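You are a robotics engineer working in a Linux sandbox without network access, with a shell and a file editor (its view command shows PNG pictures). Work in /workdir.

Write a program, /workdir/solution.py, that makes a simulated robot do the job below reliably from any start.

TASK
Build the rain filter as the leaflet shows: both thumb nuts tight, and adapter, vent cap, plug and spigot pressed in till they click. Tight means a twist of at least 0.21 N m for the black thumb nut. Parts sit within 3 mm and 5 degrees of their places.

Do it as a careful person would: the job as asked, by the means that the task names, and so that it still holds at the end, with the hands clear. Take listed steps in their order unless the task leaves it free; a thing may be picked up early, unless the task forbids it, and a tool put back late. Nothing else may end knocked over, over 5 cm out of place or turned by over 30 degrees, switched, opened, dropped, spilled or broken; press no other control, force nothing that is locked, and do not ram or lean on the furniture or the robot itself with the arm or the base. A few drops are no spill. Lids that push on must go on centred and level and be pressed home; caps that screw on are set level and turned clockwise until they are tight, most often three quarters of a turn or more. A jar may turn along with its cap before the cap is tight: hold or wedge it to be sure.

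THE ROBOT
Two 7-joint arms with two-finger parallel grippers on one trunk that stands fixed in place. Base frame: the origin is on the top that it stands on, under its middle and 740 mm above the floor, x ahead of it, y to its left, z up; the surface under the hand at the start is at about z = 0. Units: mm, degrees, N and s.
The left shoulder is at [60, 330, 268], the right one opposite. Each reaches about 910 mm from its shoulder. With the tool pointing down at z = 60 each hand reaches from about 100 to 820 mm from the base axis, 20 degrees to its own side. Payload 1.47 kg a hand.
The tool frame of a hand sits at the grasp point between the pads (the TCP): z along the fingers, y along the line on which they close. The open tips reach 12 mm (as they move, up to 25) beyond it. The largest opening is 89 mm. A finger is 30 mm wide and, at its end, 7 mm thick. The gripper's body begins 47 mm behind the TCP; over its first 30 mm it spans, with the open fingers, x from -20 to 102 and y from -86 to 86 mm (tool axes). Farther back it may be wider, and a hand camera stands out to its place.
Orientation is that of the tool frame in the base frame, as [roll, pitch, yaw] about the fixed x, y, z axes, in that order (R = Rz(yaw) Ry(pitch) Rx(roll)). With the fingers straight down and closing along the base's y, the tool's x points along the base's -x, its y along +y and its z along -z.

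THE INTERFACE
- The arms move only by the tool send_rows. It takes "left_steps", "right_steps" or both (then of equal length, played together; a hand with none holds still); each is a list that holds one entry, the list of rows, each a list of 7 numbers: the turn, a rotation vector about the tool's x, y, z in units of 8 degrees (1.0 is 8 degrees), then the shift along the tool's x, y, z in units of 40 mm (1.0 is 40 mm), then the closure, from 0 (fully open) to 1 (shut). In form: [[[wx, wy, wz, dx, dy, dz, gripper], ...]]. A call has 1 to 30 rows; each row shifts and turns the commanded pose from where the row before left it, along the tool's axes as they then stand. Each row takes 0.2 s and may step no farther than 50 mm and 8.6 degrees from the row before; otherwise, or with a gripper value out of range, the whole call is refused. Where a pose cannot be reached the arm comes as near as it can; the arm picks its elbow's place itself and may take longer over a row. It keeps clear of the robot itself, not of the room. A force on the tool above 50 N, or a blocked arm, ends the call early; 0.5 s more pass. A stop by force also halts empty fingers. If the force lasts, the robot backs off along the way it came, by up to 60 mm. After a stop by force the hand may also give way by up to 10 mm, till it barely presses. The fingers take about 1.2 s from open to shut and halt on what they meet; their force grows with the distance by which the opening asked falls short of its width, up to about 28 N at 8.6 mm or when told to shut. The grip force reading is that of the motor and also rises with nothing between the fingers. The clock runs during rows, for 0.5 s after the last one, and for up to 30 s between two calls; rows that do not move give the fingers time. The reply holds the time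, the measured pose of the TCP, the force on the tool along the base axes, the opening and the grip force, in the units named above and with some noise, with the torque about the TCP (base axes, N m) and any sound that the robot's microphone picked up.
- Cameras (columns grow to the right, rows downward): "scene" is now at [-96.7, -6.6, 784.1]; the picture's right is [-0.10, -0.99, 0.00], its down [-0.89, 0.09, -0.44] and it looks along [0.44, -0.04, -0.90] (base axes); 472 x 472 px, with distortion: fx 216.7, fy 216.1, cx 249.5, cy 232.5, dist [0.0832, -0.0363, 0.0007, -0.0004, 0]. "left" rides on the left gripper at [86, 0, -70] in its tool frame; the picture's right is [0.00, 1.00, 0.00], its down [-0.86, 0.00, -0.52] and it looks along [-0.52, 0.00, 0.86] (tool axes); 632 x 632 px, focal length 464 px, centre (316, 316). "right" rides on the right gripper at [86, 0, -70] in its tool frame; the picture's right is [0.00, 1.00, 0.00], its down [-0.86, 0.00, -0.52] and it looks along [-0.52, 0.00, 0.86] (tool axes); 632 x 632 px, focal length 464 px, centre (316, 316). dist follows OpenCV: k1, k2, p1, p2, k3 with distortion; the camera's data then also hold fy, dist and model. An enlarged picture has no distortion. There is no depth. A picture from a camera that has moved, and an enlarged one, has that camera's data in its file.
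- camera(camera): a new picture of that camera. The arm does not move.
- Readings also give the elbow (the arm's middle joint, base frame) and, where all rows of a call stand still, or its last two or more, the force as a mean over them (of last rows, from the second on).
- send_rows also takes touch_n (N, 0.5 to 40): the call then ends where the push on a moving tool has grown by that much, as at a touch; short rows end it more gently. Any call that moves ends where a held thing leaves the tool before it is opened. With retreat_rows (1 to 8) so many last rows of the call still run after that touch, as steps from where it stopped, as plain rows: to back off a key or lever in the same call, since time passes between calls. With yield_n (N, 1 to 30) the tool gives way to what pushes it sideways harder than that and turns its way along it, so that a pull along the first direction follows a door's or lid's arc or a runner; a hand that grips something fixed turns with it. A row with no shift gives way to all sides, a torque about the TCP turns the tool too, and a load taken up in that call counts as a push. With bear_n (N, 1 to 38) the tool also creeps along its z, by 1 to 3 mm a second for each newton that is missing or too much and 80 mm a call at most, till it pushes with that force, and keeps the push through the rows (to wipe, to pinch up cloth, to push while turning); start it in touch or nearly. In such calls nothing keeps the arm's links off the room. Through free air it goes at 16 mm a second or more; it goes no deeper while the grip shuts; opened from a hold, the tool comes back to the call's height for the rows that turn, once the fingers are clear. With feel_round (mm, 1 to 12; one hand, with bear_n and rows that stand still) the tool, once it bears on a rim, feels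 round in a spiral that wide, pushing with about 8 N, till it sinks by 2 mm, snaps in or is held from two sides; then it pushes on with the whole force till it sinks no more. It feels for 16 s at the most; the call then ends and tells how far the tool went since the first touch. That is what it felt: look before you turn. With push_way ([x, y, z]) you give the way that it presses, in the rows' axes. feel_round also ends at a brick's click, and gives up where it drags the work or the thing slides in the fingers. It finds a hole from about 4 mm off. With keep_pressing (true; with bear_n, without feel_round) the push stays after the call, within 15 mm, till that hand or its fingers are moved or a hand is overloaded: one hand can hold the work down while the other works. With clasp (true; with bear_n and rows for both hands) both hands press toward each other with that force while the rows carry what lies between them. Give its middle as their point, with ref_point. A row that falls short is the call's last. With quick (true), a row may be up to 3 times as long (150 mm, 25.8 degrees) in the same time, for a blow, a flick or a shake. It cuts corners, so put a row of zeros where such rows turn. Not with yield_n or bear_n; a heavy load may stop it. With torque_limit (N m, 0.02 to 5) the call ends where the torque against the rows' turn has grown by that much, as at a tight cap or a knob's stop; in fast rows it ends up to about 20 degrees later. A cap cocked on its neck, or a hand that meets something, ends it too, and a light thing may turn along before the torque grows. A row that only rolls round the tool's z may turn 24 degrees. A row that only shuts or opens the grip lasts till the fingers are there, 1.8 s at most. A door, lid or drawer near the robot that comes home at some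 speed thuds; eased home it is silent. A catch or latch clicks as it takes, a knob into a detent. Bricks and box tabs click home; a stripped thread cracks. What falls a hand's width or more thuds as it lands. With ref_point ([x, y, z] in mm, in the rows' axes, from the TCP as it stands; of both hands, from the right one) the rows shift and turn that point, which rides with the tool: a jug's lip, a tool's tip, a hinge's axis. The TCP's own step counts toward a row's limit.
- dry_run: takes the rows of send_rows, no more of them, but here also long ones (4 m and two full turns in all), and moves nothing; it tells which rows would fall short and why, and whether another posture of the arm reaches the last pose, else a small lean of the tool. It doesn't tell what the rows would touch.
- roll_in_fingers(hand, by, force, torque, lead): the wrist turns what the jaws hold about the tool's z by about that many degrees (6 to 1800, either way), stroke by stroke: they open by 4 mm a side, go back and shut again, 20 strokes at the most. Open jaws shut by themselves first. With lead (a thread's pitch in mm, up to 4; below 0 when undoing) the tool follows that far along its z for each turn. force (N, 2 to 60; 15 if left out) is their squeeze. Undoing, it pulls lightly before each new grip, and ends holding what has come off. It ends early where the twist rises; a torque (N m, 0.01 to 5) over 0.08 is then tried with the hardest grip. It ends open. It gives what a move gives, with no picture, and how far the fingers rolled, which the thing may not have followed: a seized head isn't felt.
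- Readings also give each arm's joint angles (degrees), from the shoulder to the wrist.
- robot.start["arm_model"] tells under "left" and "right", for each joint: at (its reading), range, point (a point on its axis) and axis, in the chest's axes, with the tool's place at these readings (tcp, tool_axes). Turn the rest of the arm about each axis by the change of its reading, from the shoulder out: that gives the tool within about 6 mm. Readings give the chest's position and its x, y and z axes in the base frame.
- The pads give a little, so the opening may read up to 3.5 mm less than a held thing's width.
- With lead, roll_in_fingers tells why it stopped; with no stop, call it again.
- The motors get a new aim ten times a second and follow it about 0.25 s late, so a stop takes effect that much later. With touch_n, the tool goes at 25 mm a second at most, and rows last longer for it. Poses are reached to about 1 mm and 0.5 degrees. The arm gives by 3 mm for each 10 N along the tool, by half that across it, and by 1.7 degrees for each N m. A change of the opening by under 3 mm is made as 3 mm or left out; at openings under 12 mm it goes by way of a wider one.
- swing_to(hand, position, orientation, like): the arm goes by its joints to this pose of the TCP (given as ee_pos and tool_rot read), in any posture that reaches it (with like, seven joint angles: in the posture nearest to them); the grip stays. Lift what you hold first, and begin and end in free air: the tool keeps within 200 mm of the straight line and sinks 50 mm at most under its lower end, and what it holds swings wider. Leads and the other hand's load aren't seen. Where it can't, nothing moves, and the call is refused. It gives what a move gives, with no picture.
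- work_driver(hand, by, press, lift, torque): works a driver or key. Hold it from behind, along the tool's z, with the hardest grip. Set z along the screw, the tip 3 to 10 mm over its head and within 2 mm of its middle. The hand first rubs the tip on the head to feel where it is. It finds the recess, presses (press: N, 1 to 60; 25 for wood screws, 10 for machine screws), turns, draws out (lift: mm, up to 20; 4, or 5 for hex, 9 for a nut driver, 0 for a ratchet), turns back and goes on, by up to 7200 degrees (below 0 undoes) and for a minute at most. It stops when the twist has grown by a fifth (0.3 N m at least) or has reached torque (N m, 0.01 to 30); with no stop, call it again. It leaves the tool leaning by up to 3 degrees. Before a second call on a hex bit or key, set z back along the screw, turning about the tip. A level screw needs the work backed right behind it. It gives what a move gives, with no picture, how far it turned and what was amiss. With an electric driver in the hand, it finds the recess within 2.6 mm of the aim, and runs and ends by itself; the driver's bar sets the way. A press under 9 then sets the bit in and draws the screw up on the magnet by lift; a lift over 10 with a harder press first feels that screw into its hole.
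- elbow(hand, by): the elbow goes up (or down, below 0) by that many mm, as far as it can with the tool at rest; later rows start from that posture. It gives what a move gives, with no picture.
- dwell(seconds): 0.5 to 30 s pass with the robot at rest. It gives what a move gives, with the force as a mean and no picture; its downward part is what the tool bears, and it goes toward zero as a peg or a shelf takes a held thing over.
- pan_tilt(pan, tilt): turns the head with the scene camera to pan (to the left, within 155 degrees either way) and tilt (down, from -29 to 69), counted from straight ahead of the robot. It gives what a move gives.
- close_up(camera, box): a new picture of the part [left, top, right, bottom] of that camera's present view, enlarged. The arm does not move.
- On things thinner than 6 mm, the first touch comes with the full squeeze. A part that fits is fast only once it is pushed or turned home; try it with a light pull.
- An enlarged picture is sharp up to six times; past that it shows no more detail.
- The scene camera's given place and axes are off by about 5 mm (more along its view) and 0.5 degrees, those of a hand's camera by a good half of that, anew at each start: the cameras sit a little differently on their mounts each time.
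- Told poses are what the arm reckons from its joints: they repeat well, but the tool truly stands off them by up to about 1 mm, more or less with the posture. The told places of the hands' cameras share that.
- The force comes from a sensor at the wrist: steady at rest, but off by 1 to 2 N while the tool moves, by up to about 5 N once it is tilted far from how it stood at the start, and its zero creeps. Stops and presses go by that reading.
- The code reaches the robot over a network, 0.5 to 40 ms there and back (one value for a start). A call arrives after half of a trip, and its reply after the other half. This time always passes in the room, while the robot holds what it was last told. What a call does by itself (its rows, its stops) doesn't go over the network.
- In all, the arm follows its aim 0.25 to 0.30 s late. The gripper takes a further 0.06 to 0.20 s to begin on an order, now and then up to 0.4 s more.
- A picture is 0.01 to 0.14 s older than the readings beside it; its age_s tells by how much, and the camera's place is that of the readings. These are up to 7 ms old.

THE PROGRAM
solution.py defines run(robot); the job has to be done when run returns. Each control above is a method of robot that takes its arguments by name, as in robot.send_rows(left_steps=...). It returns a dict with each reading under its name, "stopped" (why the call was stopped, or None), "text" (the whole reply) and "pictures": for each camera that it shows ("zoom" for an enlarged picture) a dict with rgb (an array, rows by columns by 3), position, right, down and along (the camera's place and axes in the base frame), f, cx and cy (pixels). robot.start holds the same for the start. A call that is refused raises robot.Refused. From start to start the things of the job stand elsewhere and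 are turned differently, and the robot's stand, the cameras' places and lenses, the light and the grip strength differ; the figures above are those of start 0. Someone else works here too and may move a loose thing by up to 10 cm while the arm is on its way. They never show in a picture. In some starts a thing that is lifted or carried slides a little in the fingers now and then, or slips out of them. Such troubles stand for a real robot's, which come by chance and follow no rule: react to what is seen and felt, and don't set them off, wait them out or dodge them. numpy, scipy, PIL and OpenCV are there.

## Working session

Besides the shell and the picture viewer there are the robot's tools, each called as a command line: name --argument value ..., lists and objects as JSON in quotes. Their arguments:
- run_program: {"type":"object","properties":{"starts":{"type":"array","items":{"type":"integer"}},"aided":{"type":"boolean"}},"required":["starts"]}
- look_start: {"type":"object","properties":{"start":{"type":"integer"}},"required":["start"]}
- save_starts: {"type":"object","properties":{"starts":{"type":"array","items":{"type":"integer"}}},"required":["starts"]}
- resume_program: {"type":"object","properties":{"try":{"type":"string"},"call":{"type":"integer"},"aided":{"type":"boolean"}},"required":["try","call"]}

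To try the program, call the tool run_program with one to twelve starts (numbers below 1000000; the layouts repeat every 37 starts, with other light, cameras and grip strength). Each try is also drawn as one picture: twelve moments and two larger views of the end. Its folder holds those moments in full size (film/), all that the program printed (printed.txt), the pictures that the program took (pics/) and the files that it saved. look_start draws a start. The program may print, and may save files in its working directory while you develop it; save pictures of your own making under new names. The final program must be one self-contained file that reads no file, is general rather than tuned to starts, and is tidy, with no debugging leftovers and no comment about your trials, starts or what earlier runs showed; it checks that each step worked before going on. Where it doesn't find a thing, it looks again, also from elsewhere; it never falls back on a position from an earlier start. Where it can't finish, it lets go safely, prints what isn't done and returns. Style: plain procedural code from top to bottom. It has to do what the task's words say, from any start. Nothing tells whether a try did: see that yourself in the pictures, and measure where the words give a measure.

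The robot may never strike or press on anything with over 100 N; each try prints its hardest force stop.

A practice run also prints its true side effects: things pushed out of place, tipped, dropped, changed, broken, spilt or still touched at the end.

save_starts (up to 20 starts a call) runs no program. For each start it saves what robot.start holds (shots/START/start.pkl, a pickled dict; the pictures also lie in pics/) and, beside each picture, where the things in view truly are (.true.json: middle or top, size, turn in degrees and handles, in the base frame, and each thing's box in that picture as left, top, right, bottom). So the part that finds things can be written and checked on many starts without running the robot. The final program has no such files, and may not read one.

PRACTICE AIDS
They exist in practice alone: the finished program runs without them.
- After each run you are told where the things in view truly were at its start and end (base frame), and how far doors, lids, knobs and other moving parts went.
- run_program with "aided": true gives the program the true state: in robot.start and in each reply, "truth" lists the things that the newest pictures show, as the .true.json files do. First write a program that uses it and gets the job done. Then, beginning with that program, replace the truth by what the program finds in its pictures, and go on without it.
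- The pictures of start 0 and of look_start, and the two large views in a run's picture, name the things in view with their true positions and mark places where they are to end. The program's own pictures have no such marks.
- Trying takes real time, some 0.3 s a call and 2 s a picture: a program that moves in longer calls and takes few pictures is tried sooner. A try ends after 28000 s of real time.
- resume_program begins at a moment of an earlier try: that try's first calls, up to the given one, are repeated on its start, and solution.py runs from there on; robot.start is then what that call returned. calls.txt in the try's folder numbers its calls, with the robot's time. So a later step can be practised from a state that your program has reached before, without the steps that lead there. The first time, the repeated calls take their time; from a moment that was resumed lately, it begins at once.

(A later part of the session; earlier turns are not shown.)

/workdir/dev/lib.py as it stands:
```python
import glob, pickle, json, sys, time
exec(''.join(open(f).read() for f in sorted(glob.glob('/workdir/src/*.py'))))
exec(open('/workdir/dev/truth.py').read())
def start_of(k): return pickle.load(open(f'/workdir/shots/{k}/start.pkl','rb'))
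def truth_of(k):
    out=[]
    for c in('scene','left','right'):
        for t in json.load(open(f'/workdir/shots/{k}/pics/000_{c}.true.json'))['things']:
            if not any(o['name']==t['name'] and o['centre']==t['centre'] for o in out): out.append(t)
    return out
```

```bash
cd /workdir && cat src/f_fitting.py src/g_finding.py src/h_looking.py
```

```text
# ---------------------------------------------------------------- fitting shapes to pictures

def picture_from(shot, eye, robot):
    """A picture with its brightness evened out, the camera's pose and the shape of the robot's parts in view."""
    rgb = cv2.GaussianBlur(shot["rgb"].astype(np.float32), (0, 0), 0.7)
    return SimpleNamespace(rgb=rgb / max(np.median(rgb[::4, ::4]), 40), eye=eye, robot=robot, f=shot["f"],
                           middle=np.array([shot["cx"], shot["cy"]]) - 0.5, size=np.array(rgb.shape[1::-1]))


def project(picture, points):
    local = (points - picture.eye[:3, 3]) @ picture.eye[:3, :3]
    return local[..., :2] / np.maximum(local[..., 2:], 1e-3) * picture.f + picture.middle


def in_picture(picture, pixels):
    return ((pixels > 3) & (pixels < picture.size - 4)).all(-1)


def sample(image, pixels):
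    return cv2.remap(image, pixels.astype(np.float32), None, cv2.INTER_LINEAR, borderMode=cv2.BORDER_REPLICATE)


def visible_outline(picture, shape, hiders):
    eye = picture.eye[:3, 3]
    points, tangents = outline(shape, eye, max(np.linalg.norm(shape[0]["at"][:3, 3] - eye) * 5 / picture.f, 1.2))
    keep = in_picture(picture, project(picture, points))
    keep[keep] = in_sight(points[keep], eye, shape + hiders)
    return points[keep], tangents[keep]


def edge_profiles(picture, points, tangents, pose, reach):
    """How strong an edge lies at each half pixel across the outline, how the outline moves with the pose, and how
    much each point counts: more where few others run its way."""
    pixels = project(picture, points)
    along = unit(project(picture, points + 0.1 * tangents) - pixels)
    across = along[:, ::-1] * (-1, 1)
    line = pixels[:, None] + across[:, None] * np.arange(-reach - 0.5, reach + 0.6, 0.5)[:, None]
    values = sum(sample(picture.rgb, line + k * along[:, None]) for k in (-2, 0, 2)) / 3
    strength = np.linalg.norm(values[:, 2:] - values[:, :-2], axis=2)
    ways = [np.tile(axis, (len(points), 1)) for axis in pose[:3, :3].T]
    ways += [np.cross(np.radians(axis), points - pose[:3, 3]) for axis in pose[:3, :3].T]
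    slopes = np.transpose([((project(picture, points + 0.01 * way) - pixels) * across).sum(1) / 0.01 for way in ways])
    rarity = (across @ np.linalg.inv(across.T @ across + 3 * np.eye(2)) * across).sum(1)
    return strength, slopes, 0.3 + 0.7 * rarity / max(rarity.mean(), 1e-9)


def belief(strength):
    """From 0 to 1, how surely this is an edge."""
    return strength ** 2 / (strength ** 2 + 0.06 ** 2)


def rough_step(strength, slopes, counts, gone, spread):
    """By narrowing random tries, the step of the pose that puts most of the outline on edges."""
    rng, rows, reach = np.random.default_rng(0), np.arange(len(slopes)), strength.shape[1] // 2
    mean, scatter = np.zeros(6), np.diag(spread ** 2)
    ridges = belief(strength) * (strength >= ndimage.maximum_filter1d(strength, 3))
    for blur in (5, 3.5, 2.5, 2):
        near = ndimage.gaussian_filter1d(ndimage.maximum_filter1d(ridges, int(blur) * 2 - 1), blur / 2)
        near[:, [0, -1]] = near.mean()
        tries = np.vstack([mean, rng.multivariate_normal(mean, scatter, 900)])
        hits = near[rows, np.clip(np.rint(2 * tries @ slopes.T).astype(int) + reach, 0, 2 * reach)]
        best = tries[np.argsort(0.012 * (((gone + tries) / spread) ** 2).sum(1) - hits @ counts / len(counts))[:40]]
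        mean, scatter = best[0], np.cov(best.T)
    return mean


def nearest_edges(strength):
    """For each profile, the offset of the edge that counts and the belief in it."""
    reach, rows = strength.shape[1] // 2, np.arange(len(strength))
    offsets = np.arange(1 - reach, reach) / 2
    before, here, after = strength[:, :-2], strength[:, 1:-1], strength[:, 2:]
    ridges = here * (here >= before) * (here > after)
    best = (ridges * np.exp(-(offsets / reach * 3) ** 2)).argmax(1)
    a, b, c = before[rows, best], here[rows, best], after[rows, best]
    summit = np.clip(0.25 * (a - c) / np.minimum(a - 2 * b + c, -1e-9), -0.3, 0.3)
    return offsets[best] + summit, belief(ridges[rows, best])


def fit(sights, pose, spread, search=12):
    """The pose, within about spread of this one, at which a shape's outline lies on the edges in pictures, and the
    share of the outline that does. Each sight is a picture, the shape and what else may hide it."""
    spread, gone, share = np.array(spread, float), np.zeros(6), 0.0
    for reach in ([search] if search else []) + [3, 2, 2]:
        if reach > 2:
            traced, outlines = pose, [(picture, *visible_outline(picture, placed(shape, pose), hiders))
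                                      for picture, shape, hiders in sights]
        since = pose @ inverse(traced)
        profiles = [edge_profiles(picture, carry(since, points), tangents @ since[:3, :3].T, pose, reach)
                    for picture, points, tangents in outlines if len(points)]
        if sum(len(profile[0]) for profile in profiles) < 10:
            return pose, 0.0
        strength, slopes, counts = (np.concatenate(part) for part in zip(*profiles))
        if reach > 3:
            step = rough_step(strength, slopes, counts, gone, spread)
        else:
            (offsets, sure), step = nearest_edges(strength), np.zeros(6)
            for k in range(8):
                trust = sure / (1 + ((offsets - slopes @ step) / (reach * 0.3)) ** 2) * min(0.5, 60 / len(sure))
                pull = slopes.T * counts * trust
                step = np.linalg.solve(pull @ slopes + np.diag(spread ** -2.0), pull @ offsets - gone / spread ** 2)
            share = np.mean(counts * sure * np.exp(-((offsets - slopes @ step) / 1.2) ** 2))
        pose, gone = nudged(pose, step), gone + step
    return pose, share


def edge_images(picture):
    """For eight directions, how much more each place has an edge that runs that way than any other; at half size."""
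    small = cv2.resize(picture.rgb, None, fx=0.5, fy=0.5, interpolation=cv2.INTER_AREA)
    across, down = np.gradient(small, axis=(1, 0))
    ways = np.array([belief(np.linalg.norm(down * float(np.cos(a)) - across * float(np.sin(a)), axis=2) / 2)
                     for a in np.arange(8) * np.pi / 8])
    blur = max(1.3, 1.2 * picture.f / picture.eye[2, 3])
    return [cv2.GaussianBlur(way, (0, 0), blur) * blur for way in ways - ways.mean(0)]


def sweep(pictures, shape, poses, xs, ys, step, from_above=False):
    """Each pose shifted over the bench to where most of the shape's outline lies on edges, with a score for it."""
    offsets = np.stack(np.meshgrid(xs, ys, [0]), -1).reshape(-1, 1, 3)
    scores = np.zeros((len(poses), len(offsets)))
    for picture in pictures:
        edges = np.array(edge_images(picture))
        for row, pose in zip(scores, poses):
            solids, eye = placed(shape, pose), pose[:3, 3] + 900 * UP if from_above else picture.eye[:3, 3]
            points, tangents = outline(solids, eye, step)
            seen = in_sight(points, eye, solids)
            along = (project(picture, points + tangents) - project(picture, points))[seen]
            way = np.rint(np.arctan2(along[:, 1], along[:, 0]) / np.pi * 8).astype(int) % 8
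            pixels = project(picture, offsets + points[seen])
            cells = np.clip(pixels / 2, 0, picture.size // 2 - 1).astype(int)
            row += (edges[way, cells[..., 1], cells[..., 0]] * in_picture(picture, pixels)).mean(1)
    return [(frame(offsets[row.argmax(), 0]) @ pose, row.max()) for row, pose in zip(scores, poses)]


# ---------------------------------------------------------------- finding things in pictures

# Round which place, seen from the housing, and how far along x and y each big thing is looked for.
SURROUNDINGS = {"lid": (shift(150, 0, STAND_TOP), (60, 100)), "rack": (shift(90, 270), (100, 80)),
                "board": (shift(60, -280), (100, 80)), "leaflet": (shift(260), (100, 200))}
FLOORS = np.array([0.0, 8.0, FLOOR, STAND_TOP, STAND_TOP + 5, RIM + 5])
# Red over green and green over blue as logarithms; then how much it counts to be brighter than the bench.
GREEN, BLACK, WHITE = (-0.5, 0.45, 0), (0, -0.03, -1), (0.02, 0, 1)
COLOURS = {"ball": (0.71, 0.78, 0), "basket": GREEN, "lid": (-0.04, -0.06, 0),
           "coarse screen": (0.25, 0.95, 0), "fine screen": (-0.35, -0.45, 0), "weir plate": (0.03, 0, -0.5),
           "plug": (0.96, 0.08, 0), "spigot": GREEN, "first nut": BLACK, "second nut": BLACK,
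           "adapter": WHITE, "vent cap": WHITE}
SKINS = {name: skin(SHAPES[name], 8 if name == "lid" else 4) for name in COLOURS}
SKINS.update({name: SKINS[name][distance(SHAPES[name][1:], SKINS[name]) > 1] for name in SLOTS})
MIDDLES = {name: (points.min(0) + points.max(0)) / 2 for name, points in SKINS.items()}
SQUAT = (*NUTS, "vent cap")  # these look much the same however they lie
SURE, LIKELY = 0.45, 0.27


def resting(name, tipped, count, span=360):
    """A part on the bench at the origin, tipped in one way and turned in several."""
    points = carry(tipped, SKINS[name])
    low, high = points.min(0), points.max(0)
    return [turn(z=span * k / count) @ shift(*-(low + high)[:2] / 2, -low[2]) @ tipped for k in range(count)]


UPRIGHT, UPSIDE_DOWN, LYING = turn(), turn(x=180), turn(y=90)
REST_WAYS = {"basket": [(UPRIGHT, 1), (turn(y=87), 24), (UPSIDE_DOWN, 1)],
             "ball": [(UPRIGHT, 1)], "lid": [(UPRIGHT, 60)],
             "adapter": [(UPRIGHT, 15, 180), (UPSIDE_DOWN, 15, 180), (LYING, 24), (turn(x=90), 24)],
             "vent cap": [(UPRIGHT, 1), (turn(y=30), 8), (LYING, 24), (UPSIDE_DOWN, 1)],
             "plug": [(LYING, 18), (UPSIDE_DOWN, 1)], "spigot": [(LYING, 24), (UPRIGHT, 1)],
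             **{name: [(UPRIGHT, 1), (UPSIDE_DOWN, 1), (LYING, 18)] for name in NUTS},
             **{name: [(turn(x=90), 30), (UPRIGHT, 15, 180), (LYING, 30), (UPSIDE_DOWN, 15, 180)] for name in SLOTS}}
RESTS = {name: [resting(name, *way) for way in ways] for name, ways in REST_WAYS.items()}


def likeness(rgb, name):
    """From 0 to 1, how well these colours suit a part."""
    red, blue, bright = COLOURS[name]
    logs = np.log(rgb + 0.08)
    leeway = 0.16 + 0.27 * np.hypot(red, blue)
    off = np.hypot(logs[..., 0] - logs[..., 1] - red, logs[..., 1] - logs[..., 2] - blue) / leeway
    tone = bright * (logs.mean(-1) + 0.2)
    return np.exp(-off ** 2 / 2 - off ** 4 / 6) * (1 / (1 + np.exp(-4 * tone)) if bright else 1)


def whiteness(rgb):
    return np.log(rgb.min(-1) + 0.08)


def place_of(job, name):
    """Where a part belongs."""
    return job.places[SEATS[name][0]] @ SEATS[name][1]


def hiders(job, picture, *names):
    """The shape of all else that may hide these things in a picture."""
    shape = picture.robot + room(job, without=[*names, *ZONES])[len(BENCH):]
    if job.held and job.held.name not in names:
        shape += placed(SHAPES[job.held.name], tool(job, job.working) @ job.held.pose)
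    return shape


def shown(job, picture, name, points):
    """Which of these points near a thing the picture shows."""
    free = in_sight(points, picture.eye[:3, 3], hiders(job, picture, name))
    return free & in_picture(picture, project(picture, points))


def match(job, name, pictures, pose, spread, axes=None):
    """Fit a part near a pose, with the spread along the base's or the given axes; give the pose and, from 0 to 1,
    how well its edges and colour agree with the pictures."""
    middle = frame(carry(pose, MIDDLES[name]), axes)
    own = inverse(middle) @ pose
    sights = [(picture, placed(SHAPES[name], own), hiders(job, picture, name)) for picture in pictures]
    scale = max(picture.f / np.linalg.norm(picture.eye[:3, 3] - middle[:3, 3]) for picture in pictures)
    middle, share = fit(sights, middle, spread, int(np.clip(2.5 * max(spread[:3]) * scale, 6, 40)))
    if len(sights) > 1:
        share = np.mean([fit([sight], middle, (0.6, 0.6, 0.6, 0.01, 0.01, 0.01), 0)[1] for sight in sights])
    pose, colours = middle @ own, []
    for picture, shape, others in sights:
        points = carry(pose, SKINS[name])
        points = points[in_picture(picture, project(picture, points))]
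        points = points[in_sight(points, picture.eye[:3, 3], placed(shape, middle) + others)]
        colours += list(likeness(sample(picture.rgb, project(picture, points)[None])[0], name)) if len(points) else []
    return pose, share * np.sqrt(np.mean(sorted(colours)[len(colours) // 3:])) if len(colours) > 10 else 0.0


def stands_out(pictures, place):
    """From 0 to 1, how much whiter than its surroundings a small thing at this place is."""
    ring = loop(1, 1, 1, 0.4)[0] @ np.eye(2, 3)
    inner, outer = (np.mean([np.median(whiteness(sample(picture.rgb, project(picture, place + radius * ring)[None])))
                             for picture in pictures]) for radius in (5, 21))
    return np.clip((inner - outer) / 0.3, 0, 1)


def match_resting(job, name, pictures, pose):
    """Fit a part as it rests there, or tilted or raised if that agrees clearly better. To float or to sink costs."""
    level = match(job, name, pictures, pose, (3, 3, 0.2, 0.3, 0.3, 6))
    if level[1] < 0.1:
        return level[0], 0.0
    loose = match(job, name, pictures, pose, (3, 3, 3, 8, 8, 8))
    loose = match(job, name, pictures, loose[0], (1.5, 1.5, 1.5, 8, 8, 8))
    about, found = room(job, without=[name, "verge"]), []
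    for (pose, score), loss in ((level, 0.0), (loose, 0.12 if name in SLOTS else 0.05)):
        middle = carry(pose, MIDDLES[name])
        score *= stands_out(pictures, middle + 7 * UP) if name == "vent cap" else 1
        gap = clearance(about, carry(pose, SKINS[name]))
        loss += max(0.04 * (gap - 2), -0.1 * (gap + 1.5), 0)
        found.append((pose, score - loss - (distance(about, middle) < 0)))
    return max(found, key=lambda each: each[1])


def lone_patches(image, narrow, long):
    """How much each place of an image stands out against most of a ring round it."""
    inner, outer = (cv2.GaussianBlur(image, (0, 0), narrow * part) for part in (0.2, 0.08))
    ring = np.rint(loop(*[long * 0.68] * 3, long * 0.4)[0]).astype(int)
    return inner - np.sort([np.roll(outer, way, (0, 1)) for way in ring], axis=0)[-4]


def blob_image(picture, name, size):
    """How much each place, at half size, looks like a patch of the part's colour and size, or like its dark hole."""
    rgb, scale = picture.rgb[::2, ::2], picture.f / picture.eye[2, 3] / 2
    if name == "adapter":
        return lone_patches(likeness(rgb, NUTS[0]), 41 * scale, 41 * scale)
    if name == "vent cap":
        return lone_patches(ndimage.grey_opening(whiteness(rgb), int(11 * scale) + 1), 24 * scale, 24 * scale)
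    blob = lone_patches(likeness(rgb, name), size[:2].min() * scale, size[:2].max() * scale)
    return blob + 2 * lone_patches(-whiteness(rgb), 9 * scale, 9 * scale) if name in NUTS else blob


def likely_spots(job, name, pictures):
    """Places on the bench or on things where the part may rest, the likeliest first."""
    size = np.ptp(carry(RESTS[name][0][0], SKINS[name]), axis=0)
    blobs, spots, height = [blob_image(picture, name, size) for picture in pictures], [], size[2] * 0.6
    for picture, blob in zip(pictures, blobs):
        rows, columns = np.nonzero((blob == ndimage.maximum_filter(blob, 9)) & (blob > 0.02))
        best = np.argsort(-blob[rows, columns])[:40]
        pixels = 2 * np.c_[columns, rows][best]
        rays = np.c_[(pixels - picture.middle) / picture.f, np.ones(len(best))] @ picture.eye[:3, :3].T
        spots += [picture.eye[:3, 3] + rays * (floor + height - picture.eye[2, 3]) / rays[:, 2:] for floor in FLOORS]
    spots, about = np.vstack(spots), room(job, without=[name, "verge"])
    flat = [solid for solid in about if solid["half"][:2].min() > 20 and solid["at"][2, 2] > 0.99 and not solid["wall"]]
    borne = (distance(flat, spots - (height - 1) * UP) > 0) & (distance(flat, spots - (height + 1) * UP) < 0)
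    spots = spots[borne & (np.abs(spots[:, 0] - 290) < 350) & (distance(about, spots) > 3)]
    if not len(spots):
        return []
    seen = np.array([shown(job, picture, name, spots) for picture in pictures])
    values = seen * [sample(blob, project(picture, spots)[None] / 2)[0] for picture, blob in zip(pictures, blobs)]
    chosen = []
    for k in np.argsort(-values.sum(0) / (seen.sum(0) + 0.7)):
        if seen[:, k].any() and all(np.linalg.norm((spots[k] - spots[j]) * (1, 1, 3)) > 20 for j in chosen):
            chosen.append(k)
    return [spots[k] - height * UP for k in chosen[:6]]


def best_pictures(job, name, pictures, pose):
    """The three nearest pictures that show much of a part at this pose."""
    points = carry(pose, SKINS[name][::7])
    points = points[points[:, 2] >= np.median(points[:, 2])]
    good = [picture for picture in pictures if shown(job, picture, name, points).mean() > 0.4]
    return sorted(good, key=lambda picture: np.linalg.norm(picture.eye[:3, 3] - pose[:3, 3]))[:3]


def settled(name, pose):
    """A pose that is nearly upright or lying, and nearly on a floor, made exactly so."""
    tilt = angle_from_up(pose[:3, 2])
    off = tilt - 90 * np.rint(tilt / 90)
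    middle = frame(carry(pose, MIDDLES[name]))
    level = middle @ turn(*unit(np.cross(pose[:3, 2], UP)) * off) @ inverse(middle) @ pose
    sink = min(FLOORS - carry(level, SKINS[name])[:, 2].min(), key=abs)
    return shift(z=sink) @ level if abs(off) < 6 and abs(sink) < 3 else pose


def agreement(picture, layers, seen, spread):
    """For each set of rim points, points a step along the rim and skin points: how much of the rim lies on edges,
    how much of the skin has the right colour, and how much of either is seen."""
    pixels = project(picture, spread).reshape(len(spread), 3, -1, 2)
    along = pixels[:, 1] - pixels[:, 0]
    way = np.rint(np.arctan2(along[..., 1], along[..., 0]) / np.pi * 8).astype(int) % 8
    rim, _, patch = np.clip(pixels / 2, 0, picture.size // 2 - 1).astype(int).transpose(1, 3, 0, 2)
    rim_seen, _, patch_seen = seen.reshape(len(spread), 3, -1).transpose(1, 0, 2)
    on_edges, in_colour = layers[way, rim[1], rim[0]] * rim_seen, layers[8, patch[1], patch[0]] * patch_seen
    return np.mean([on_edges, in_colour, rim_seen, patch_seen], axis=2)


def tumbled(job, name, pictures, spot):
    """By narrowing random tries, the poses near a spot, leaning in any way, that best suit its colours and edges."""
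    rng, size = job.chance, np.ptp(SKINS[name], axis=0).max()
    rims, tangents = outline(SHAPES[name], 900 * UP, 2)
    rim, patch = rng.choice(len(rims), 50), rng.choice(len(SKINS[name]), 50)
    points = np.vstack([rims[rim], rims[rim] + tangents[rim], SKINS[name][patch]]) - MIDDLES[name]
    step, corner = size / 12, spot - np.array([1.25, 1.25, 0.7]) * size
    grid = corner + step * (np.indices((30, 30, 30)).reshape(3, -1).T + 0.5)
    gaps = distance(room(job, without=[name, "verge"]), grid)
    seen = [shown(job, picture, name, grid) for picture in pictures]
    colours = [likeness(picture.rgb[::2, ::2], name) for picture in pictures]
    images = [[*edge_images(picture) * ndimage.maximum_filter(colour, 7), colour]
              for picture, colour in zip(pictures, colours)]
    turns = Rotation.random(15000, random_state=rng)
    places = spot + rng.uniform((-1, -1, 0), (1, 1, 1.6), (len(turns), 3)) * size / 2
    for scatter in np.geomspace(1, 0.1, 14):
        spread, sums = (points @ turns.as_matrix().transpose(0, 2, 1) + places[:, None]).astype(np.float32), 0
        cells = np.clip((spread - corner) / step, 0, 29).astype(int) @ (900, 30, 1)
        for picture, layers, visible in zip(pictures, images, seen):
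            blur = size * scatter * picture.f / np.linalg.norm(picture.eye[:3, 3] - spot) / 40
            blurred = np.array([cv2.GaussianBlur(layer, (0, 0), blur) for layer in layers])
            sums += agreement(picture, blurred, visible[cells], spread)
        edges, colour = sums[:2] / (sums[2:] + 0.2 * len(pictures))
        sunk = np.maximum(-gaps[cells].min(1) - step / 2 - 6 * scatter, 0)
        order, chosen = np.argsort(sunk / 50 - (edges * np.hypot(1, blur / 1.5) + 0.1) * colour), []
        while len(order) and len(chosen) < 100 * scatter:
            chosen.append(order[0])
            apart = np.linalg.norm(spread[order, :6] - spread[order[0], :6], axis=2).max(1)
            order = order[apart > size * (0.1 + 0.15 * scatter)]
        poses = [frame(places[k], turns[k].as_matrix()) @ frame(-MIDDLES[name]) for k in chosen]
        parents = np.resize(chosen, 5000)
        noise = rng.normal(0, scatter, (len(parents), 6)) * (np.arange(len(parents)) >= len(chosen))[:, None]
        places = places[parents] + size / 10 * noise[:, :3]
        turns = Rotation.from_rotvec(0.25 * noise[:, 3:]) * turns[parents]
    return poses


def guesses(job, name, pictures, before):
    """Groups of poses that a part may have, the likeliest first; each pose with what it gains for being expected."""
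    if before is not None:
        yield [(settled(name, before), 0.2 if name in SLOTS else 0.1)]
    elif name in SLOTS:
        yield [(job.places["rack"] @ shift(0, y, 8), 0.25) for y in (-42, 0, 42)]
    if name in job.last_seen:
        yield [(place_of(job, name), 0.0)]
    spots = likely_spots(job, name, pictures)
    if before is not None:
        points = carry(before, SKINS[name])
        spots.insert(0, np.array([*points.mean(0)[:2], FLOORS[np.abs(FLOORS - points[:, 2].min()).argmin()]]))
    steps = np.linspace(-0.4, 0.4, 29) * np.ptp(SKINS[name], axis=0).max().clip(max=100)
    for some, tries in ((spots[:1], 24), (spots[1:2], 12), (spots[2:], 4)):
        for spot in some[:2] if name in job.last_seen and name not in ("ball", "lid") else []:
            showing = [picture for picture in pictures if in_picture(picture, project(picture, spot))]
            if len(showing) > 2:
                yield [(settled(name, pose), -0.05) for pose in tumbled(job, name, showing[:4], spot)]
        for rank, rests in enumerate(RESTS[name]):
            for spot in some:
                showing = best_pictures(job, name, pictures, frame(spot) @ rests[0])
                swept = sweep(showing, SHAPES[name], [frame(spot) @ rest for rest in rests], steps, steps, 4)
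                swept = sorted(swept, key=lambda found: -found[1])[:tries if name in SQUAT else 4]
                yield [(pose, -0.05 * bool(rank)) for pose, score in swept]


def rate(job, name, pictures, pose, gain):
    """A part fitted near a guessed pose, with its score."""
    showing = best_pictures(job, name, pictures, pose)
    pose, score = match_resting(job, name, showing, pose) if showing else (pose, 0.0)
    score -= 0.12 * sum(np.linalg.norm(miss - pose[:3, 3]) < 12 for miss in job.misses[name])
    score -= 0.1 * (len(showing) == 1 and gain <= 0)
    return SimpleNamespace(pose=pose, gain=gain, score=score, worth=score + gain)


def find_part(job, name, pictures, least=LIKELY):
    """Note where the pictures show a part resting; tell whether they do."""
    best, plain = None, 0.15 * (name == "vent cap")  # many things resemble the plain cap
    for group in guesses(job, name, pictures, job.places.pop(name, None)):
        for found in (rate(job, name, pictures, *guess) for guess in group):
            enough = least + plain if found.gain <= 0 else least - 0.15 * (name in SLOTS)
            if found.score > enough and (not best or found.worth > best.worth):
                best = found
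        if best and best.worth > SURE + plain:
            break
    if best and (name in SQUAT or name in SLOTS and best.gain <= 0):
        flipped = settled(name, best.pose @ shift(*2 * MIDDLES[name]) @ UPSIDE_DOWN)
        twin = rate(job, name, pictures, flipped, max(best.gain - 0.07, -0.05))
        best = twin if twin.worth > best.worth else best
    if best:
        job.places[name] = best.pose
    return bool(best)


def find_fixture(job, name, pictures, middle, reach):
    """Note where, within reach of a place, the pictures show the outline of a big thing; tell whether they do."""
    swept = sweep(pictures, SHAPES[name], [middle @ turn(z=angle) for angle in range(-20, 21, 4)],
                  *(np.arange(-far, far + 1, 6) for far in reach), 14, from_above=True)
    sights = [(picture, SHAPES[name], hiders(job, picture, name)) for picture in pictures]
    pose, share = fit(sights, max(swept, key=lambda found: found[1])[0], (5, 5, 0.1, 0.01, 0.01, 2))
    if share > 0.3:
        job.places[name] = pose
    return share > 0.3


# ---------------------------------------------------------------- looking about

def camera_pose(shot):
    return frame(shot["position"], np.transpose([shot["right"], shot["down"], shot["along"]]))


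def snap(job):
    return call(job, "camera", camera=job.working)["pictures"][job.working]


def look(job):
    """A picture by the working hand's camera."""
    hand = job.working
    robot = placed(finger_shape(width(job, hand)), tool(job, hand))
    for side, arm in job.arms.items():
        balls = zip(arm["ball_link"], arm["ball_radius"], link_balls(arm, posture(job, side))[0])
        robot += [ball(radius, frame(place)) for link, radius, place in balls if link < 4]
    return picture_from(snap(job), tool(job, hand) @ job.mounts[hand], robot)


def calibrate(job):
    """Correct the working camera's place on its hand by where the finger tips show at three openings."""
    hand, sights = job.working, []
    for opening in (15, 50, OPEN):
        set_grip(job, opening)
        ribs = finger_shape(width(job, hand))[1::4]
        sights.append((picture_from(snap(job), job.mounts[hand], []), pad_shape(width(job, hand)), ribs))
    rough = fit(sights, frame(), (3, 3, 4, 0.3, 0.3, 0.3), 36)[0]
    fits = [fit(sights, shift(*rough[:2, 3], along), (2, 2, 2, 0.3, 0.3, 0.3), 16) for along in range(-15, 16, 3)]
    pose, share = max(fits, key=lambda found: found[1])
    if share > 0.42:
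        job.mounts[hand] = inverse(pose) @ job.mounts[hand]
        job.calibrated.add(hand)


def view(job, target, far, hands=HANDS, tilt=0.0, bearing=0.0):
    """Bring a camera to look at a point, from above or tilted toward a bearing; give its picture, if any, in a list."""
    wanted = (turn(z=bearing) @ turn(y=tilt))[:3, 2]
    ways = [turn()] + [spin @ turn(y=lean) for lean in (15, 30, 45) for spin in spins(8)]
    aims = np.array([frame(target) @ way @ spin @ turn(x=180) @ shift(z=-far) for way in ways for spin in spins(8)])
    options = []
    for hand in hands:
        poses = aims @ inverse(job.mounts[hand] @ turn(x=10))
        obstacles = room(job) + arm_shape(job, other(hand), PARKED)
        angles, costs = reach(job, hand, poses, obstacles)
        costs += (np.degrees(np.arccos(np.clip(-aims[:, :3, 2] @ wanted, -1, 1))) / 12) ** 2 + (hand != job.working) * 2
        costs += np.abs((angles - posture(job, hand)) * JOINT_WEIGHT).max(1) / 40
        costs[clearance(obstacles, carry_each(poses, hand_points(OPEN, 10))) < 20] = np.inf
        options += [(costs[k], hand, angles[k]) for k in np.argsort(costs)[:3] if np.isfinite(costs[k])]
    for cost, hand, angles in sorted(options, key=lambda option: option[0]):
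        try:
            work_with(job, hand)
            travel(job, angles)
        except Trouble as trouble:
            print("trying another view:", trouble)
            continue
        if hand not in job.calibrated:
            calibrate(job)
        set_grip(job, OPEN)
        return [look(job)]
    return []


def view_bench(job, tilt=0.0, bearing=0.0):
    """Pictures of the bench all round the housing."""
    spots = [(x * way, y, 0) for y, way in ((210, 1), (-50, -1), (-320, 1)) for x in (195, 0, -195)]
    return [picture for spot in spots
            for picture in view(job, carry(job.places["housing"] @ shift(35), spot), 400, tilt=tilt, bearing=bearing)]


def survey(job):
    """Find the housing, what stands round it and the parts."""
    job.places["anything"], pictures = frame(), []
    for ahead in (330, 430, 230):
        for hand, side in (("right", -1), ("left", 1)):
            for y in (450, 150):
                pictures += view(job, (ahead, side * y, 0), 560, [hand])
        if "housing" in job.places or find_fixture(job, "housing", pictures, shift(290), (120, 600)):
            if all(name in job.places or find_fixture(job, name, pictures, job.places["housing"] @ middle, reach)
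                   for name, (middle, reach) in SURROUNDINGS.items()):
                break
    else:
        raise Trouble("the housing and the things round it were not found")
    del job.places["anything"]
    job.places["stand"] = shift(z=-STAND_TOP) @ job.places["lid"]
    job.places["neighbours"] = job.places["verge"] = job.places["housing"]
    pictures = view_bench(job)
    for name in COLOURS:
        if name != "lid":
            find_part(job, name, pictures)


def search(job, name):
    """Look for a part from all sides of where it was last, then all over the bench and round the likeliest spots.
    At first only a good match counts."""
    def found_round(spot, least):
        pictures = [picture for tilt, bearing in ((0, 0), (33, 180), (33, 60), (33, -60))
                    for picture in view(job, spot * (1, 1, 0), 330, tilt=tilt, bearing=bearing)]
        return pictures and find_part(job, name, pictures, least)

    if name in job.last_seen and found_round(job.last_seen[name], 0.38):
        return
    for tilt, bearing, least in ((0, 0, 0.33), (30, 90, LIKELY), (30, -90, LIKELY)):
        if pictures := view_bench(job, tilt, bearing):
            spots = likely_spots(job, name, pictures)[:2]
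            if find_part(job, name, pictures, least + 0.05) or any(found_round(spot, least) for spot in spots):
                return
    raise Trouble("it is nowhere to be seen")
```

```bash
cd /workdir && cat dev/build.sh dev/dbg.sh dev/both.sh; ls dev; cat dev/debug.py; cat dev/plan_all.py
```

```text
#!/bin/bash
# build.sh [extra files]: solution.py from src and the extras
cd /workdir; cat src/*.py "$@" > solution.py; python3 -m py_compile solution.py && wc -l solution.py
#!/bin/bash
cd /workdir; dev/build.sh dev/logger.py dev/truth.py dev/debug.py "$@"
#!/bin/bash
export OMP_NUM_THREADS=1; cd /workdir
timeout ${T:-560} python3 $1 0 2 "${@:2}" > v/o0.txt 2>&1 &
timeout ${T:-560} python3 $1 1 2 "${@:2}" > v/o1.txt 2>&1; wait; cat v/o0.txt v/o1.txt
_resume.py
ba.py
ba1.py
ba1_ctool.pkl
ba1_tool.pkl
ba2.pkl
ba2.py
base0.py
both.sh
build.sh
cal0.pkl
cal0l.pkl
calib0.py
calls.py
data.py
dbg.sh
debug.py
drops.py
equiv.py
exp1.py
exp2.py
exp3.py
exp_drop.py
exp_drop2.py
geo.py
keep
lib.py
logger.py
mkresume.py
mont.py
mounts.pkl
old10.py
old_finding.py
only.py
plan_all.py
probe.py
probe_b.pkl
probe_rows.pkl
scores.py
slips.py
states.py
sub.py
surv.py
t1.py
t10.py
t11.py
t12.py
t13.py
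t2.py
t20.py
t21.py
t22.py
t23.py
t24.py
t25.py
t26.py
t27.py
t28.py
t29.py
t3.py
t30.py
t31.py
t32.py
t33.py
t34.py
t35.py
t36.py
t37.py
t38.py
t39.py
t4.py
t40.py
t41.py
t42.py
t43.py
t44.py
t45.py
t46.py
t47.py
t48.py
t48b.py
t49.py
t5.py
t50.py
t51.py
t52.py
t53.py
t54.py
t55.py
t56.py
t57.py
t58.py
t59.py
t6.py
t60.py
t61.py
t62.py
t63.py
t64.py
t65.py
t66.py
t7.py
t8.py
t9.py
truth.py
why.py
x1.py
x2.py

import time as _time, copy as _copy, os as _os, traceback as _tb
np.set_printoptions(precision=1, suppress=True, linewidth=160)
_J = [None]
def _p(*a):
    j = _J[0]
    _print(f"[{j.robot.n} {j.now['time_s']:.0f}s]" if j else '', *a, flush=True, file=_dbg)
import builtins as _b
_print, _dbg = _b.print, open('debug.txt', 'w')
def print(*a):
    _p('>>', *a); _print(*a, flush=True)
def _true(job, name, near):
    best = None
    for t in job.robot.truth:
        if TRUE.get(t['name']) == (name if name not in NUTS else 'first nut'):
            d = np.linalg.norm(np.array(t['centre']) - near)
            if best is None or d < best[0]: best = (d, t)
def _err(job, name, pose):
    if name not in MID: return ''
    c = carry(pose, [0, 0, MID[name]]); t = _true(job, name, c)
    if not t: return f'at {c}'
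    return f"at {c} err {c - np.array(t['centre'])} tilt {np.degrees(np.arccos(np.clip(pose[2,2],-1,1))):.0f}/{t['tilt']:.0f}"
def _wrap(fname, after=None, before=None):
    f = globals()[fname]
    def g(*a, **k):
        if hasattr(a[0], 'robot'): _J[0] = a[0]
        if before: before(*a, **k)
        t = _time.process_time()
        try: r = f(*a, **k)
        except Trouble as e:
            _p(f'  !! {fname}: {e}'); raise
        if after: after(r, _time.process_time() - t, *a, **k)
        return r
    globals()[fname] = g
def _dump(job, tag):
    d = {k: v for k, v in vars(job).items() if k not in ('robot',)}
    d['now'] = {k: v for k, v in job.now.items() if k != 'pictures'}
    _pickle.dump((job.robot.n, tag, d), _states); _states.flush()
_states = open('states.pkl', 'wb')
_S = SimpleNamespace(fit=0, match=[], rate=[])
_wrap('fit', lambda r, t, *a, **k: setattr(_S, 'fit', r[1]))
_wrap('match', lambda r, t, *a, **k: _S.match.append(r[1]))
_wrap('rate', lambda r, t, *a, **k: _S.rate.append(r.worth))
def _fresh(*a, **k): _S.match, _S.rate = [0], [0]
_wrap('find_part', lambda r, t, job, name, pics, *a: _p(f'  find {name} n={len(pics)} {max(_S.rate):.2f} {t:.1f}s', _err(job, name, job.places[name]) if r else 'NONE'), _fresh)
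_wrap('find_fixture', lambda r, t, job, name, *a: _p(f'  fixture {name} {_S.fit:.2f} {t:.1f}s', (job.places[name][:3, 3], round(heading(job.places[name][:3, 0]), 1)) if r else 'NONE'))
_wrap('calibrate', lambda r, t, job: _p('  calibrated', job.working, job.working in job.calibrated, job.mounts[job.working][:3, 3]))
_wrap('mount', None, lambda job, name: (_p('== MOUNT', name), _dump(job, name)))
_wrap('look', None, lambda job: _dump(job, 'look'))
_wrap('plan_fetch', lambda r, t, job, name: _p(f'  plan {r[0]} {r[1].take.hand} lean {lean_of(r[1].grip)} span {r[1].grip.span} open {r[1].take.opening:.0f} cost {r[1].cost:.1f} staged {r[2] is not None} {t:.1f}s') if r else _p(f'  no plan {t:.1f}s'))
_wrap('take', lambda r, t, job, name, plan: _p(f'  took w={width(job, job.working)}', _err(job, name, tool(job, job.working) @ job.held.pose)))
_wrap('check_hold', lambda r, t, job, pic: _p(f'  hold {_S.match[1]:.2f}/{max(_S.match):.2f}', _err(job, job.held.name, tool(job, job.working) @ job.held.pose)), _fresh)
_wrap('check_housing', lambda r, t, job, pic: _p(f'  housing {_S.fit:.2f}', job.places['housing'][:3, 3], f"{heading(job.places['housing'][:3, 0]):.2f}"))
_wrap('feel_toward', lambda r, t, job, *a, **k: _p(f'  feel short {r:.1f} F', force(job, job.working), job.now.get('heard') or ''))
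_wrap('check_seat', lambda r, t, job, name, *a: _p('  seat', np.round(_S.match[1:], 2).tolist(), _err(job, name, job.places[name])), _fresh)
_wrap('push_home', lambda r, t, job, way, unl, far: _p(f'  PUSH clicked {job.clicked} F', force(job, job.working) - unl, job.now['stopped'] or ''))
_wrap('drag', None, lambda job, name: _p('  drag', name)); _wrap('put'); _wrap('press'); _wrap('screw'); _wrap('search', None, lambda job, name: _p('  search', name))
_run = run
def run(robot):
    try: _run(Logged(robot))
    except Exception: print(_tb.format_exc()); raise
    _p('END')
exec(open('/workdir/dev/lib.py').read())
ks=list(range(37))[int(sys.argv[1])::int(sys.argv[2])] if len(sys.argv)==3 else list(map(int,sys.argv[3:]))[int(sys.argv[1])::int(sys.argv[2])]
for k in ks:
    st=start_of(k); P=true_places(truth_of(k)); P.update(true_fixtures(P))
    for n in('plug','spigot'):
        if n in P and P[n][0,2]>0: P[n]=P[n]@shift(z=2*MID[n])@turn(x=180)
    job=SimpleNamespace(now=st,arms={h:describe_arm(st,h) for h in HANDS},places=P,held=None,working='right',failures=[],seated=[],last_seen={})
    out=[];t=time.time()
    for n in SEATS:
        g=seat_of(job,n)
        if n not in P: pass
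        else:
            try: pp=P[n]; m,p,s=plan_fetch(job,n); job.working=p.take.hand; out+=[f'{n[:4]}{"*"+m if m!=n else ""}:{p.take.hand[0]}{lean_of(p.grip)}/{p.cost:.0f}{"STAGED" if s else ""}']*int(p.cost>9 or bool(s))
            except Trouble: out.append(f'{n[:4]}:NONE{pp[:3,3].round().astype(int).tolist()}')
        P[n]=g.pose; job.seated.append(n)
        try:
            if n in PRESSES: o,gr=plan_reach(job,n,P[n],PRESSES[n],(0.,),-3*g.way); out+=[f'[press {n[:4]} {o.hand[0]}{gr.cost:.1f}/{o.cost:.0f}]']*int(o.cost+gr.cost>5)
            if n in NUTS: o,gr=plan_reach(job,n,P[n],grips_at(10,29.4,(0,),(4,)),(8.6,),10*UP); r=roll_range(job,o); out+=[f'[screw {o.hand[0]}{o.cost:.0f} {r[0]}..{r[1]}]']*int(o.cost>5 or r[1]-r[0]<240)
        except Trouble as e: out.append(f'[{n} {e}!!]')
    print(k,int(P['housing'][1,3]),f'{time.time()-t:.0f}s',' '.join(out),flush=True)
```

```bash
cd /workdir && cat dev/calls.py; OMP_NUM_THREADS=1 python3 dev/calls.py 032_start72 955 990 "fine screen" | cut -c1-220
```

```text
import sys,pickle,numpy as np
np.set_printoptions(precision=1,suppress=True,linewidth=200)
run,a,b=sys.argv[1],int(sys.argv[2]),int(sys.argv[3]); who=sys.argv[4] if len(sys.argv)>4 else None
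import glob
run=glob.glob(f'/workdir/runs/{run}')[0]
h='right'
with open(run+'/log.pkl','rb') as f:
    while True:
        try: n,name,arg,r=pickle.load(f)
        except EOFError: break
        h=arg.get('hand') or ('left' if 'left_steps' in arg else 'right' if 'right_steps' in arg else h)
        if a<=n<=b:
            T=[(t['centre'],round(t['tilt']),round(t['yaw'])) for t in r.get('truth',[]) if who and who in t['name']]
            if name=='camera': print(n,'camera',*T); continue
            if 'refused' in r: print(n,name,r); continue
            rows=np.array(arg[h+'_steps'][0]) if name=='send_rows' else None
            d=f"{len(rows)}r {rows[:,:3].sum(0)*8} {rows[:,3:6].sum(0)*40} g{88.8*(1-rows[-1,6]):.0f}" if rows is not None else name
            o={k:v for k,v in arg.items() if 'steps' not in k and k not in('hand','position','orientation','like','push_way')}
            print(n,f"{r['time_s']:.0f}",h[0],d,o or '','|',np.array(r[h+'_ee_pos']),'F',np.array(r.get(h+'_mean force',r[h+'_force'])),'T',r[h+'_ft_torque'],'w',r[h+'_grip_width'],r[h+'_grasp_force'],r.get('heard') or '',(r['stopped'] or '')[:110],*T)
955 camera ([387.0, -5.0, 8.0], 94, 90)
956 1821 r 3r [4.1 4.8 1.3] [-1.7  2.8  2.8] g79  | [404.1   4.2  53.5] F [ 0.1 -0.2 -0.1] T [0.03, 0.05, -0.02] w 78.8 0.2   ([387.0, -5.0, 8.0], 94, 90)
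957 1822 r 2r [ 0.1 -0.1 -0.1] [ 0.2 -0.1 -0.1] g79  | [404.1   4.4  53.4] F [ 0.2 -0.1 -0.2] T [0.02, 0.07, -0.02] w 78.8 0.0   ([387.0, -5.0, 8.0], 94, 90)
958 1824 r 9r [ 0.2 -0.2 -0.1] [ 0.1 -0.1 24.7] g79 {'touch_n': 5.0} | [396.6   0.5  31.3] F [0.3 0.1 0. ] T [-0.01, 0.08, -0.01] w 78.8 0.0   ([387.0, -5.0, 8.0], 94, 90)
959 1825 r 1r [0. 0. 0.] [0. 0. 0.] g63  | [396.6   0.6  31.5] F [0.2 0.2 0.3] T [-0.02, 0.07, -0.01] w 72.0 22.1   ([386.0, -4.0, 8.0], 94, 93)
960 camera ([386.0, -4.0, 8.0], 94, 93)
961 1827 r 5r [ 0. -0.  0.] [-26.1  -4.3 -64.8] g63  | [396.5   0.5 100.9] F [ 0.1  0.  -1. ] T [0.03, 0.03, -0.02] w 72.0 22.4   ([386.0, -4.0, 77.0], 94, 87)
962 1829 r swing_to  | [461.  -13.3 210.9] F [ 0.3  0.2 -0.6] T [-0.04, -0.01, -0.02] w 72.0 23.1   ([469.0, -28.0, 188.0], 59, -26)
963 1831 r swing_to  | [478.5  88.2 109.4] F [ 0.4  0.1 -0.2] T [0.0, -0.03, 0.02] w 72.0 22.4   ([503.0, 81.0, 97.0], 91, -17)
964 camera ([503.0, 81.0, 97.0], 91, -17)
965 1833 r 3r [0.1 0.2 0.1] [-20.6   0.4  10.1] g63  | [479.2  87.3  87.2] F [ 0.5 -0.3 -0.2] T [0.03, -0.02, 0.07] w 72.0 22.2   ([504.0, 80.0, 75.0], 91, -17)
966 1834 r 2r [ 0.  -0.2  0. ] [-0.5 -0.1 -0.1] g63  | [478.3  87.4  86.1] F [ 0.3 -0.2 -0.3] T [0.01, -0.06, 0.06] w 72.0 22.7   ([502.0, 80.0, 74.0], 91, -17)
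967 camera ([502.0, 80.0, 74.0], 91, -17)
968 1836 r 2r [ 0.1 -0.2  0. ] [ 0.3 -0.3  0.1] g63  | [479.2  87.5  86. ] F [ 0.4 -0.3 -0.5] T [0.01, -0.06, 0.07] w 72.0 23.0   ([504.0, 80.0, 74.0], 91, -17)
969 1837 r 2r [ 0.1 -0.2  0. ] [ 0.1 -0.  -0.4] g63  | [478.6  87.7  86.9] F [ 0.3  0.  -0.6] T [0.0, -0.09, 0.05] w 72.0 22.4   ([503.0, 80.0, 75.0], 91, -17)
970 1838 r 2r [-0.1  0.2 -0.2] [-0.2 -0.   0.2] g63  | [478.7  87.6  86.8] F [ 0.  -0.2 -0.6] T [0.01, -0.09, 0.08] w 72.0 23.1   ([503.0, 80.0, 75.0], 91, -17)
971 1839 r 2r [-0.2  0.2  0.2] [-0.2 -0.1  0.1] g63  | [478.6  87.8  86.7] F [ 0.3 -0.2 -0.5] T [0.0, -0.07, 0.07] w 72.0 22.0   ([503.0, 80.0, 75.0], 91, -17)
972 1840 r 3r [0. 0. 0.] [0. 0. 0.] g63  | [478.6  87.7  86.7] F [ 0.2 -0.3 -0.5] T [0.01, -0.08, 0.08] w 72.0 22.4   ([503.0, 80.0, 75.0], 91, -17)
973 1843 r 10r [ 0.1 -0.2  0.1] [-15.6  -0.1   7.4] g63 {'touch_n': 3.0} | [479.   88.2  68.4] F [ 0.4 -0.5 -0.3] T [0.04, -0.04, 0.09] w 72.0 22.6   ([503.0, 81.0, 57.0], 91, -17)
974 1844 r 6r [-0.1 -0.2 -0.3] [-16.3   0.6   7.5] g63 {'touch_n': 5.0} | [478.4  88.1  56.5] F [0.2 0.1 0.1] T [-0.01, -0.06, 0.03] w 72.0 22.7  stopped in row 6 (right hand): the force on the tool changed by as much as
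975 1845 r 1r [0. 0. 0.] [0. 0. 0.] g84  | [478.4  88.1  56.4] F [ 0.2 -0.  -0.1] T [0.0, -0.06, 0.04] w 84.0 0.1   ([472.0, 100.0, 3.0], 90, 94)
976 1847 r 4r [ 0. -0. -0.] [  0.  -0. -60.] g84  | [426.9 103.9  82.4] F [ 0.2  0.  -0.5] T [-0.01, -0.11, 0.04] w 84.0 0.2   ([472.0, 100.0, 3.0], 90, 94)
977 1855 r swing_to  | [461.2 -13.  210.3] F [0.4 0.1 0.1] T [0.01, 0.0, -0.02] w 84.0 0.1   ([472.0, 100.0, 3.0], 90, 94)
978 1857 r swing_to  | [ 531.6 -414.   260.2] F [ 0.3 -0.3 -0.1] T [0.03, 0.05, -0.05] w 84.0 0.1   ([472.0, 100.0, 3.0], 90, 94)
979 1858 r swing_to  | [ 296.6 -704.6  306.8] F [0.2 0.  0. ] T [0.01, 0.07, -0.01] w 84.0 0.0   ([472.0, 100.0, 3.0], 90, 94)
980 1860 r swing_to  | [ -40.6 -723.4  350.6] F [0.3 0.  0. ] T [0.0, 0.08, 0.01] w 84.0 0.1   ([472.0, 100.0, 3.0], 90, 94)
981 1862 r swing_to  | [-258.3 -513.2  392.4] F [ 0.1 -0.1 -0.1] T [0.02, 0.04, 0.01] w 84.0 0.0   ([472.0, 100.0, 3.0], 90, 94)
982 1864 l 1r [0. 0. 0.] [0. 0. 0.] g28  | [-258.4  513.3  391.7] F [-0.6 -1.1 -0.4] T [0.17, -0.09, 0.01] w 27.6 0.1   ([472.0, 100.0, 3.0], 90, 94)
983 1866 l swing_to  | [ 59.4 751.7 293.3] F [-0.8 -1.2 -0.2] T [0.15, -0.17, 0.07] w 27.6 0.1   ([472.0, 100.0, 3.0], 90, 94)
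984 1868 l swing_to  | [447.5 588.6 194.2] F [-0.9 -1.5 -0.3] T [0.17, -0.14, 0.11] w 27.6 0.1   ([472.0, 100.0, 3.0], 90, 94)
985 1870 l swing_to  | [525.3 162.1  90.1] F [-1.  -1.1  0.5] T [0.25, -0.08, 0.07] w 27.6 0.0   ([472.0, 100.0, 3.0], 90, 94)
986 1871 l 1r [0. 0. 0.] [0. 0. 0.] g28  | [526.8 162.8  90.9] F [-0.9 -1.2  0.3] T [0.2, -0.06, 0.07] w 27.6 0.1   ([472.0, 100.0, 3.0], 90, 94)
987 camera ([472.0, 100.0, 3.0], 90, 94)
988 1880 l swing_to  | [446.3 593.5 195.5] F [-0.8 -1.1 -0.1] T [0.15, -0.13, 0.09] w 27.6 0.0   ([472.0, 100.0, 3.0], 90, 94)
989 1883 l swing_to  | [ 57.5 753.6 293.5] F [-0.7 -1.1 -0.2] T [0.13, -0.14, 0.06] w 27.6 0.0   ([472.0, 100.0, 3.0], 90, 94)
990 1885 l swing_to  | [-258.   513.1  391.9] F [-0.5 -1.2 -0.4] T [0.18, -0.1, 0.0] w 27.6 0.1   ([472.0, 100.0, 3.0], 90, 94)
```

```bash
cd /workdir && cat dev/mkresume.py dev/only.py dev/exp_drop2.py; cat dev/states.py; cat dev/slips.py
```

```text
# mkresume.py RUN PART [extra.py]: build a solution.py that goes on from the mount of PART (or from call N) in RUN
exec(open('/workdir/dev/states.py').read())
import base64, subprocess, zlib
run,part=sys.argv[1:3]; R=Run(run)
if part.isdigit(): n=int(part); job=job_at(R,n); part=[p for p in SEATS if p not in job.seated][0] if len(sys.argv)<5 else sys.argv[4]
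else: n=[k[0] for k in R.states if not isinstance(k,int) and k[1]==part][0]; job=R.states[(n,part)]
blob=base64.b64encode(zlib.compress(pickle.dumps(vars(job)))).decode()
open('/workdir/dev/_resume.py','w').write(f'''
import base64 as _b64, zlib as _zlib
def _go(job):
    try:
        for name in list(SEATS)[list(SEATS).index({part!r}):]: mount(job, name)
    except Trouble as t: print('giving up', t)
    let_go(job)
def _run(robot):
    job = new_job_like(robot, _pickle.loads(_zlib.decompress(_b64.b64decode({blob!r}))))
    _J[0] = job; robot.n = {n}
    _go(job)
def new_job_like(robot, d):
    job = SimpleNamespace(**d); job.robot = robot; job.chance = np.random.default_rng(0)
    if 'left_ee_pos' in robot.start: job.now = robot.start
    return job
''')
subprocess.run(['/workdir/dev/dbg.sh','dev/_resume.py']+[a for a in sys.argv[3:4] if a!='-'])
print('resume',run,'at call',n)

_mount0, _call0, _n0 = mount, call, []
class _Spent(Exception): pass
def call(job, control, **a):
    _n0.append(1)
    if len(_n0) > 300: raise _Spent()
    return _call0(job, control, **a)
def mount(job, name):
    _mount0(job, name); _p('RESULT ok', len(_n0)); raise Trouble('stop here')

# practice only: let each part fall once on its way, and see whether the program gets it to its seat
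class _Spent(Exception): pass
_dropped, _began = set(), [0, 0]
_travel, _call, _mount = travel, call, mount
def travel(job, goal):
    if job.held and job.held.name not in _dropped and job.held.name in _DROP:
        name = job.held.name; _dropped.add(name)
        rng = np.random.default_rng(int(abs(job.now['time_s']) * 1000))
        stops = route(job, goal); job.way_back = None
        u = max(rng.uniform(-0.15, 1), 0) * (len(stops) - 1); k = int(u)
        for s in list(stops[1:k + 1]) + ([stops[k] + (u - k) * (stops[k + 1] - stops[k])] if u > 0.02 else []): swing(job, s)
        _p('DROP', name, 'from', (tool(job, job.working) @ job.held.pose)[:3, 3])
        set_grip(job, job.held.span + 10); send(job, [STILL] * 3); set_grip(job, job.held.span - 9)
        _began[0] = job.robot.n
        raise Trouble('forced drop')
    _travel(job, goal)
def call(job, control, **a):
    if _began[0] and (job.robot.n - _began[0] > 260 or _time.process_time() - _began[1] > 900): raise _Spent()
    return _call(job, control, **a)
def mount(job, name):
    _began[:] = 0, _time.process_time()
    try:
        _mount(job, name); _p('RESULT', name, 'ok', job.robot.n - _began[0] if _began[0] else 0, round(_time.process_time() - _began[1]))
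    except (Trouble, _Spent) as e:
        _p('RESULT', name, 'FAILED', repr(e), job.robot.n - _began[0], round(_time.process_time() - _began[1])); _began[0] = 0
        if job.held: set_grip(job, OPEN); job.held = None
        recover(job)
    _began[0] = 0
def screw(job, name): pass
_DROP = list(SEATS)
exec(open('/workdir/dev/data.py').read())
np.set_printoptions(precision=1,suppress=True,linewidth=170)
def read_states(run):
    out={}
    with open(f'/workdir/runs/{run}/states.pkl','rb') as f:
        while True:
            try: n,tag,d=pickle.load(f)
            except EOFError: return out
            d.setdefault('trails',{'left':[],'right':[]})
            if 'neighbours' in d['places']: d['places'].setdefault('verge',d['places']['neighbours'])
            out[(n+1) if tag=='look' else (n,tag)]=SimpleNamespace(**d)
class Run:
    def __init__(s,run):
        s.run=run; s.states=read_states(run); s.log=read_log(run)
        fs=sorted(f for f in glob.glob(f'/workdir/runs/{run}/pics/*.png') if not os.path.basename(f).startswith('000_')); fs.sort(key=lambda f:int(os.path.basename(f).split('_')[0]))
        s.files=dict(zip([n for n,name,a,r in s.log if name=='camera'],fs)); s.truth={n:r.get('truth',[]) for n,name,a,r in s.log}
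    def at(s,n):
        job=s.states[n]; job.clicked=False; shot=shot_of(s.files[n])
        job.robot=SimpleNamespace(camera=lambda camera:{'pictures':{camera:shot}},truth=s.truth[n])
        p=look(job); p.shot=shot; return job,p
def true_of(job,name,near=None):
    c=[t for t in job.robot.truth if TRUE.get(t['name'])==(name if name not in NUTS else 'first nut')]
    return min(c,key=lambda t:np.linalg.norm(np.array(t['centre'])-(0 if near is None else near))) if c else None
def now_at(R,n):
    return [r for k,name,a,r in R.log if k<=n and 'left_ee_pos' in r and name!='camera'][-1]
def job_at(R,n):
    key=max((k for k in R.states if (k if isinstance(k,int) else k[0])<=n),key=lambda k:k if isinstance(k,int) else k[0]+0.5)
    job=R.states[key]; job.now=now_at(R,n); return job
import pickle,glob,sys,numpy as np,re
np.set_printoptions(precision=0,suppress=True)
for run in sorted(glob.glob('/workdir/runs/'+sys.argv[1])):
    try: f=open(run+'/log.pkl','rb')
    except OSError: continue
    out=[]
    while True:
        try: n,name,a,r=pickle.load(f)
        except EOFError: break
        if 'left the tool' in str(r.get('stopped')) or 'thud' in str(r.get('heard')): out.append((n,name,round(r['time_s']),r.get('heard')))
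    try: t=open(run+'/debug.txt').read()
    except OSError: t=open(run+'/printed.txt').read()
    sl=re.findall(r'([a-z ]+): it has (slid|left)',''.join(l for l in t.splitlines(True) if '!!' not in l))
    print(run[-12:],out,[(a.strip(),b) for a,b in sl])
```

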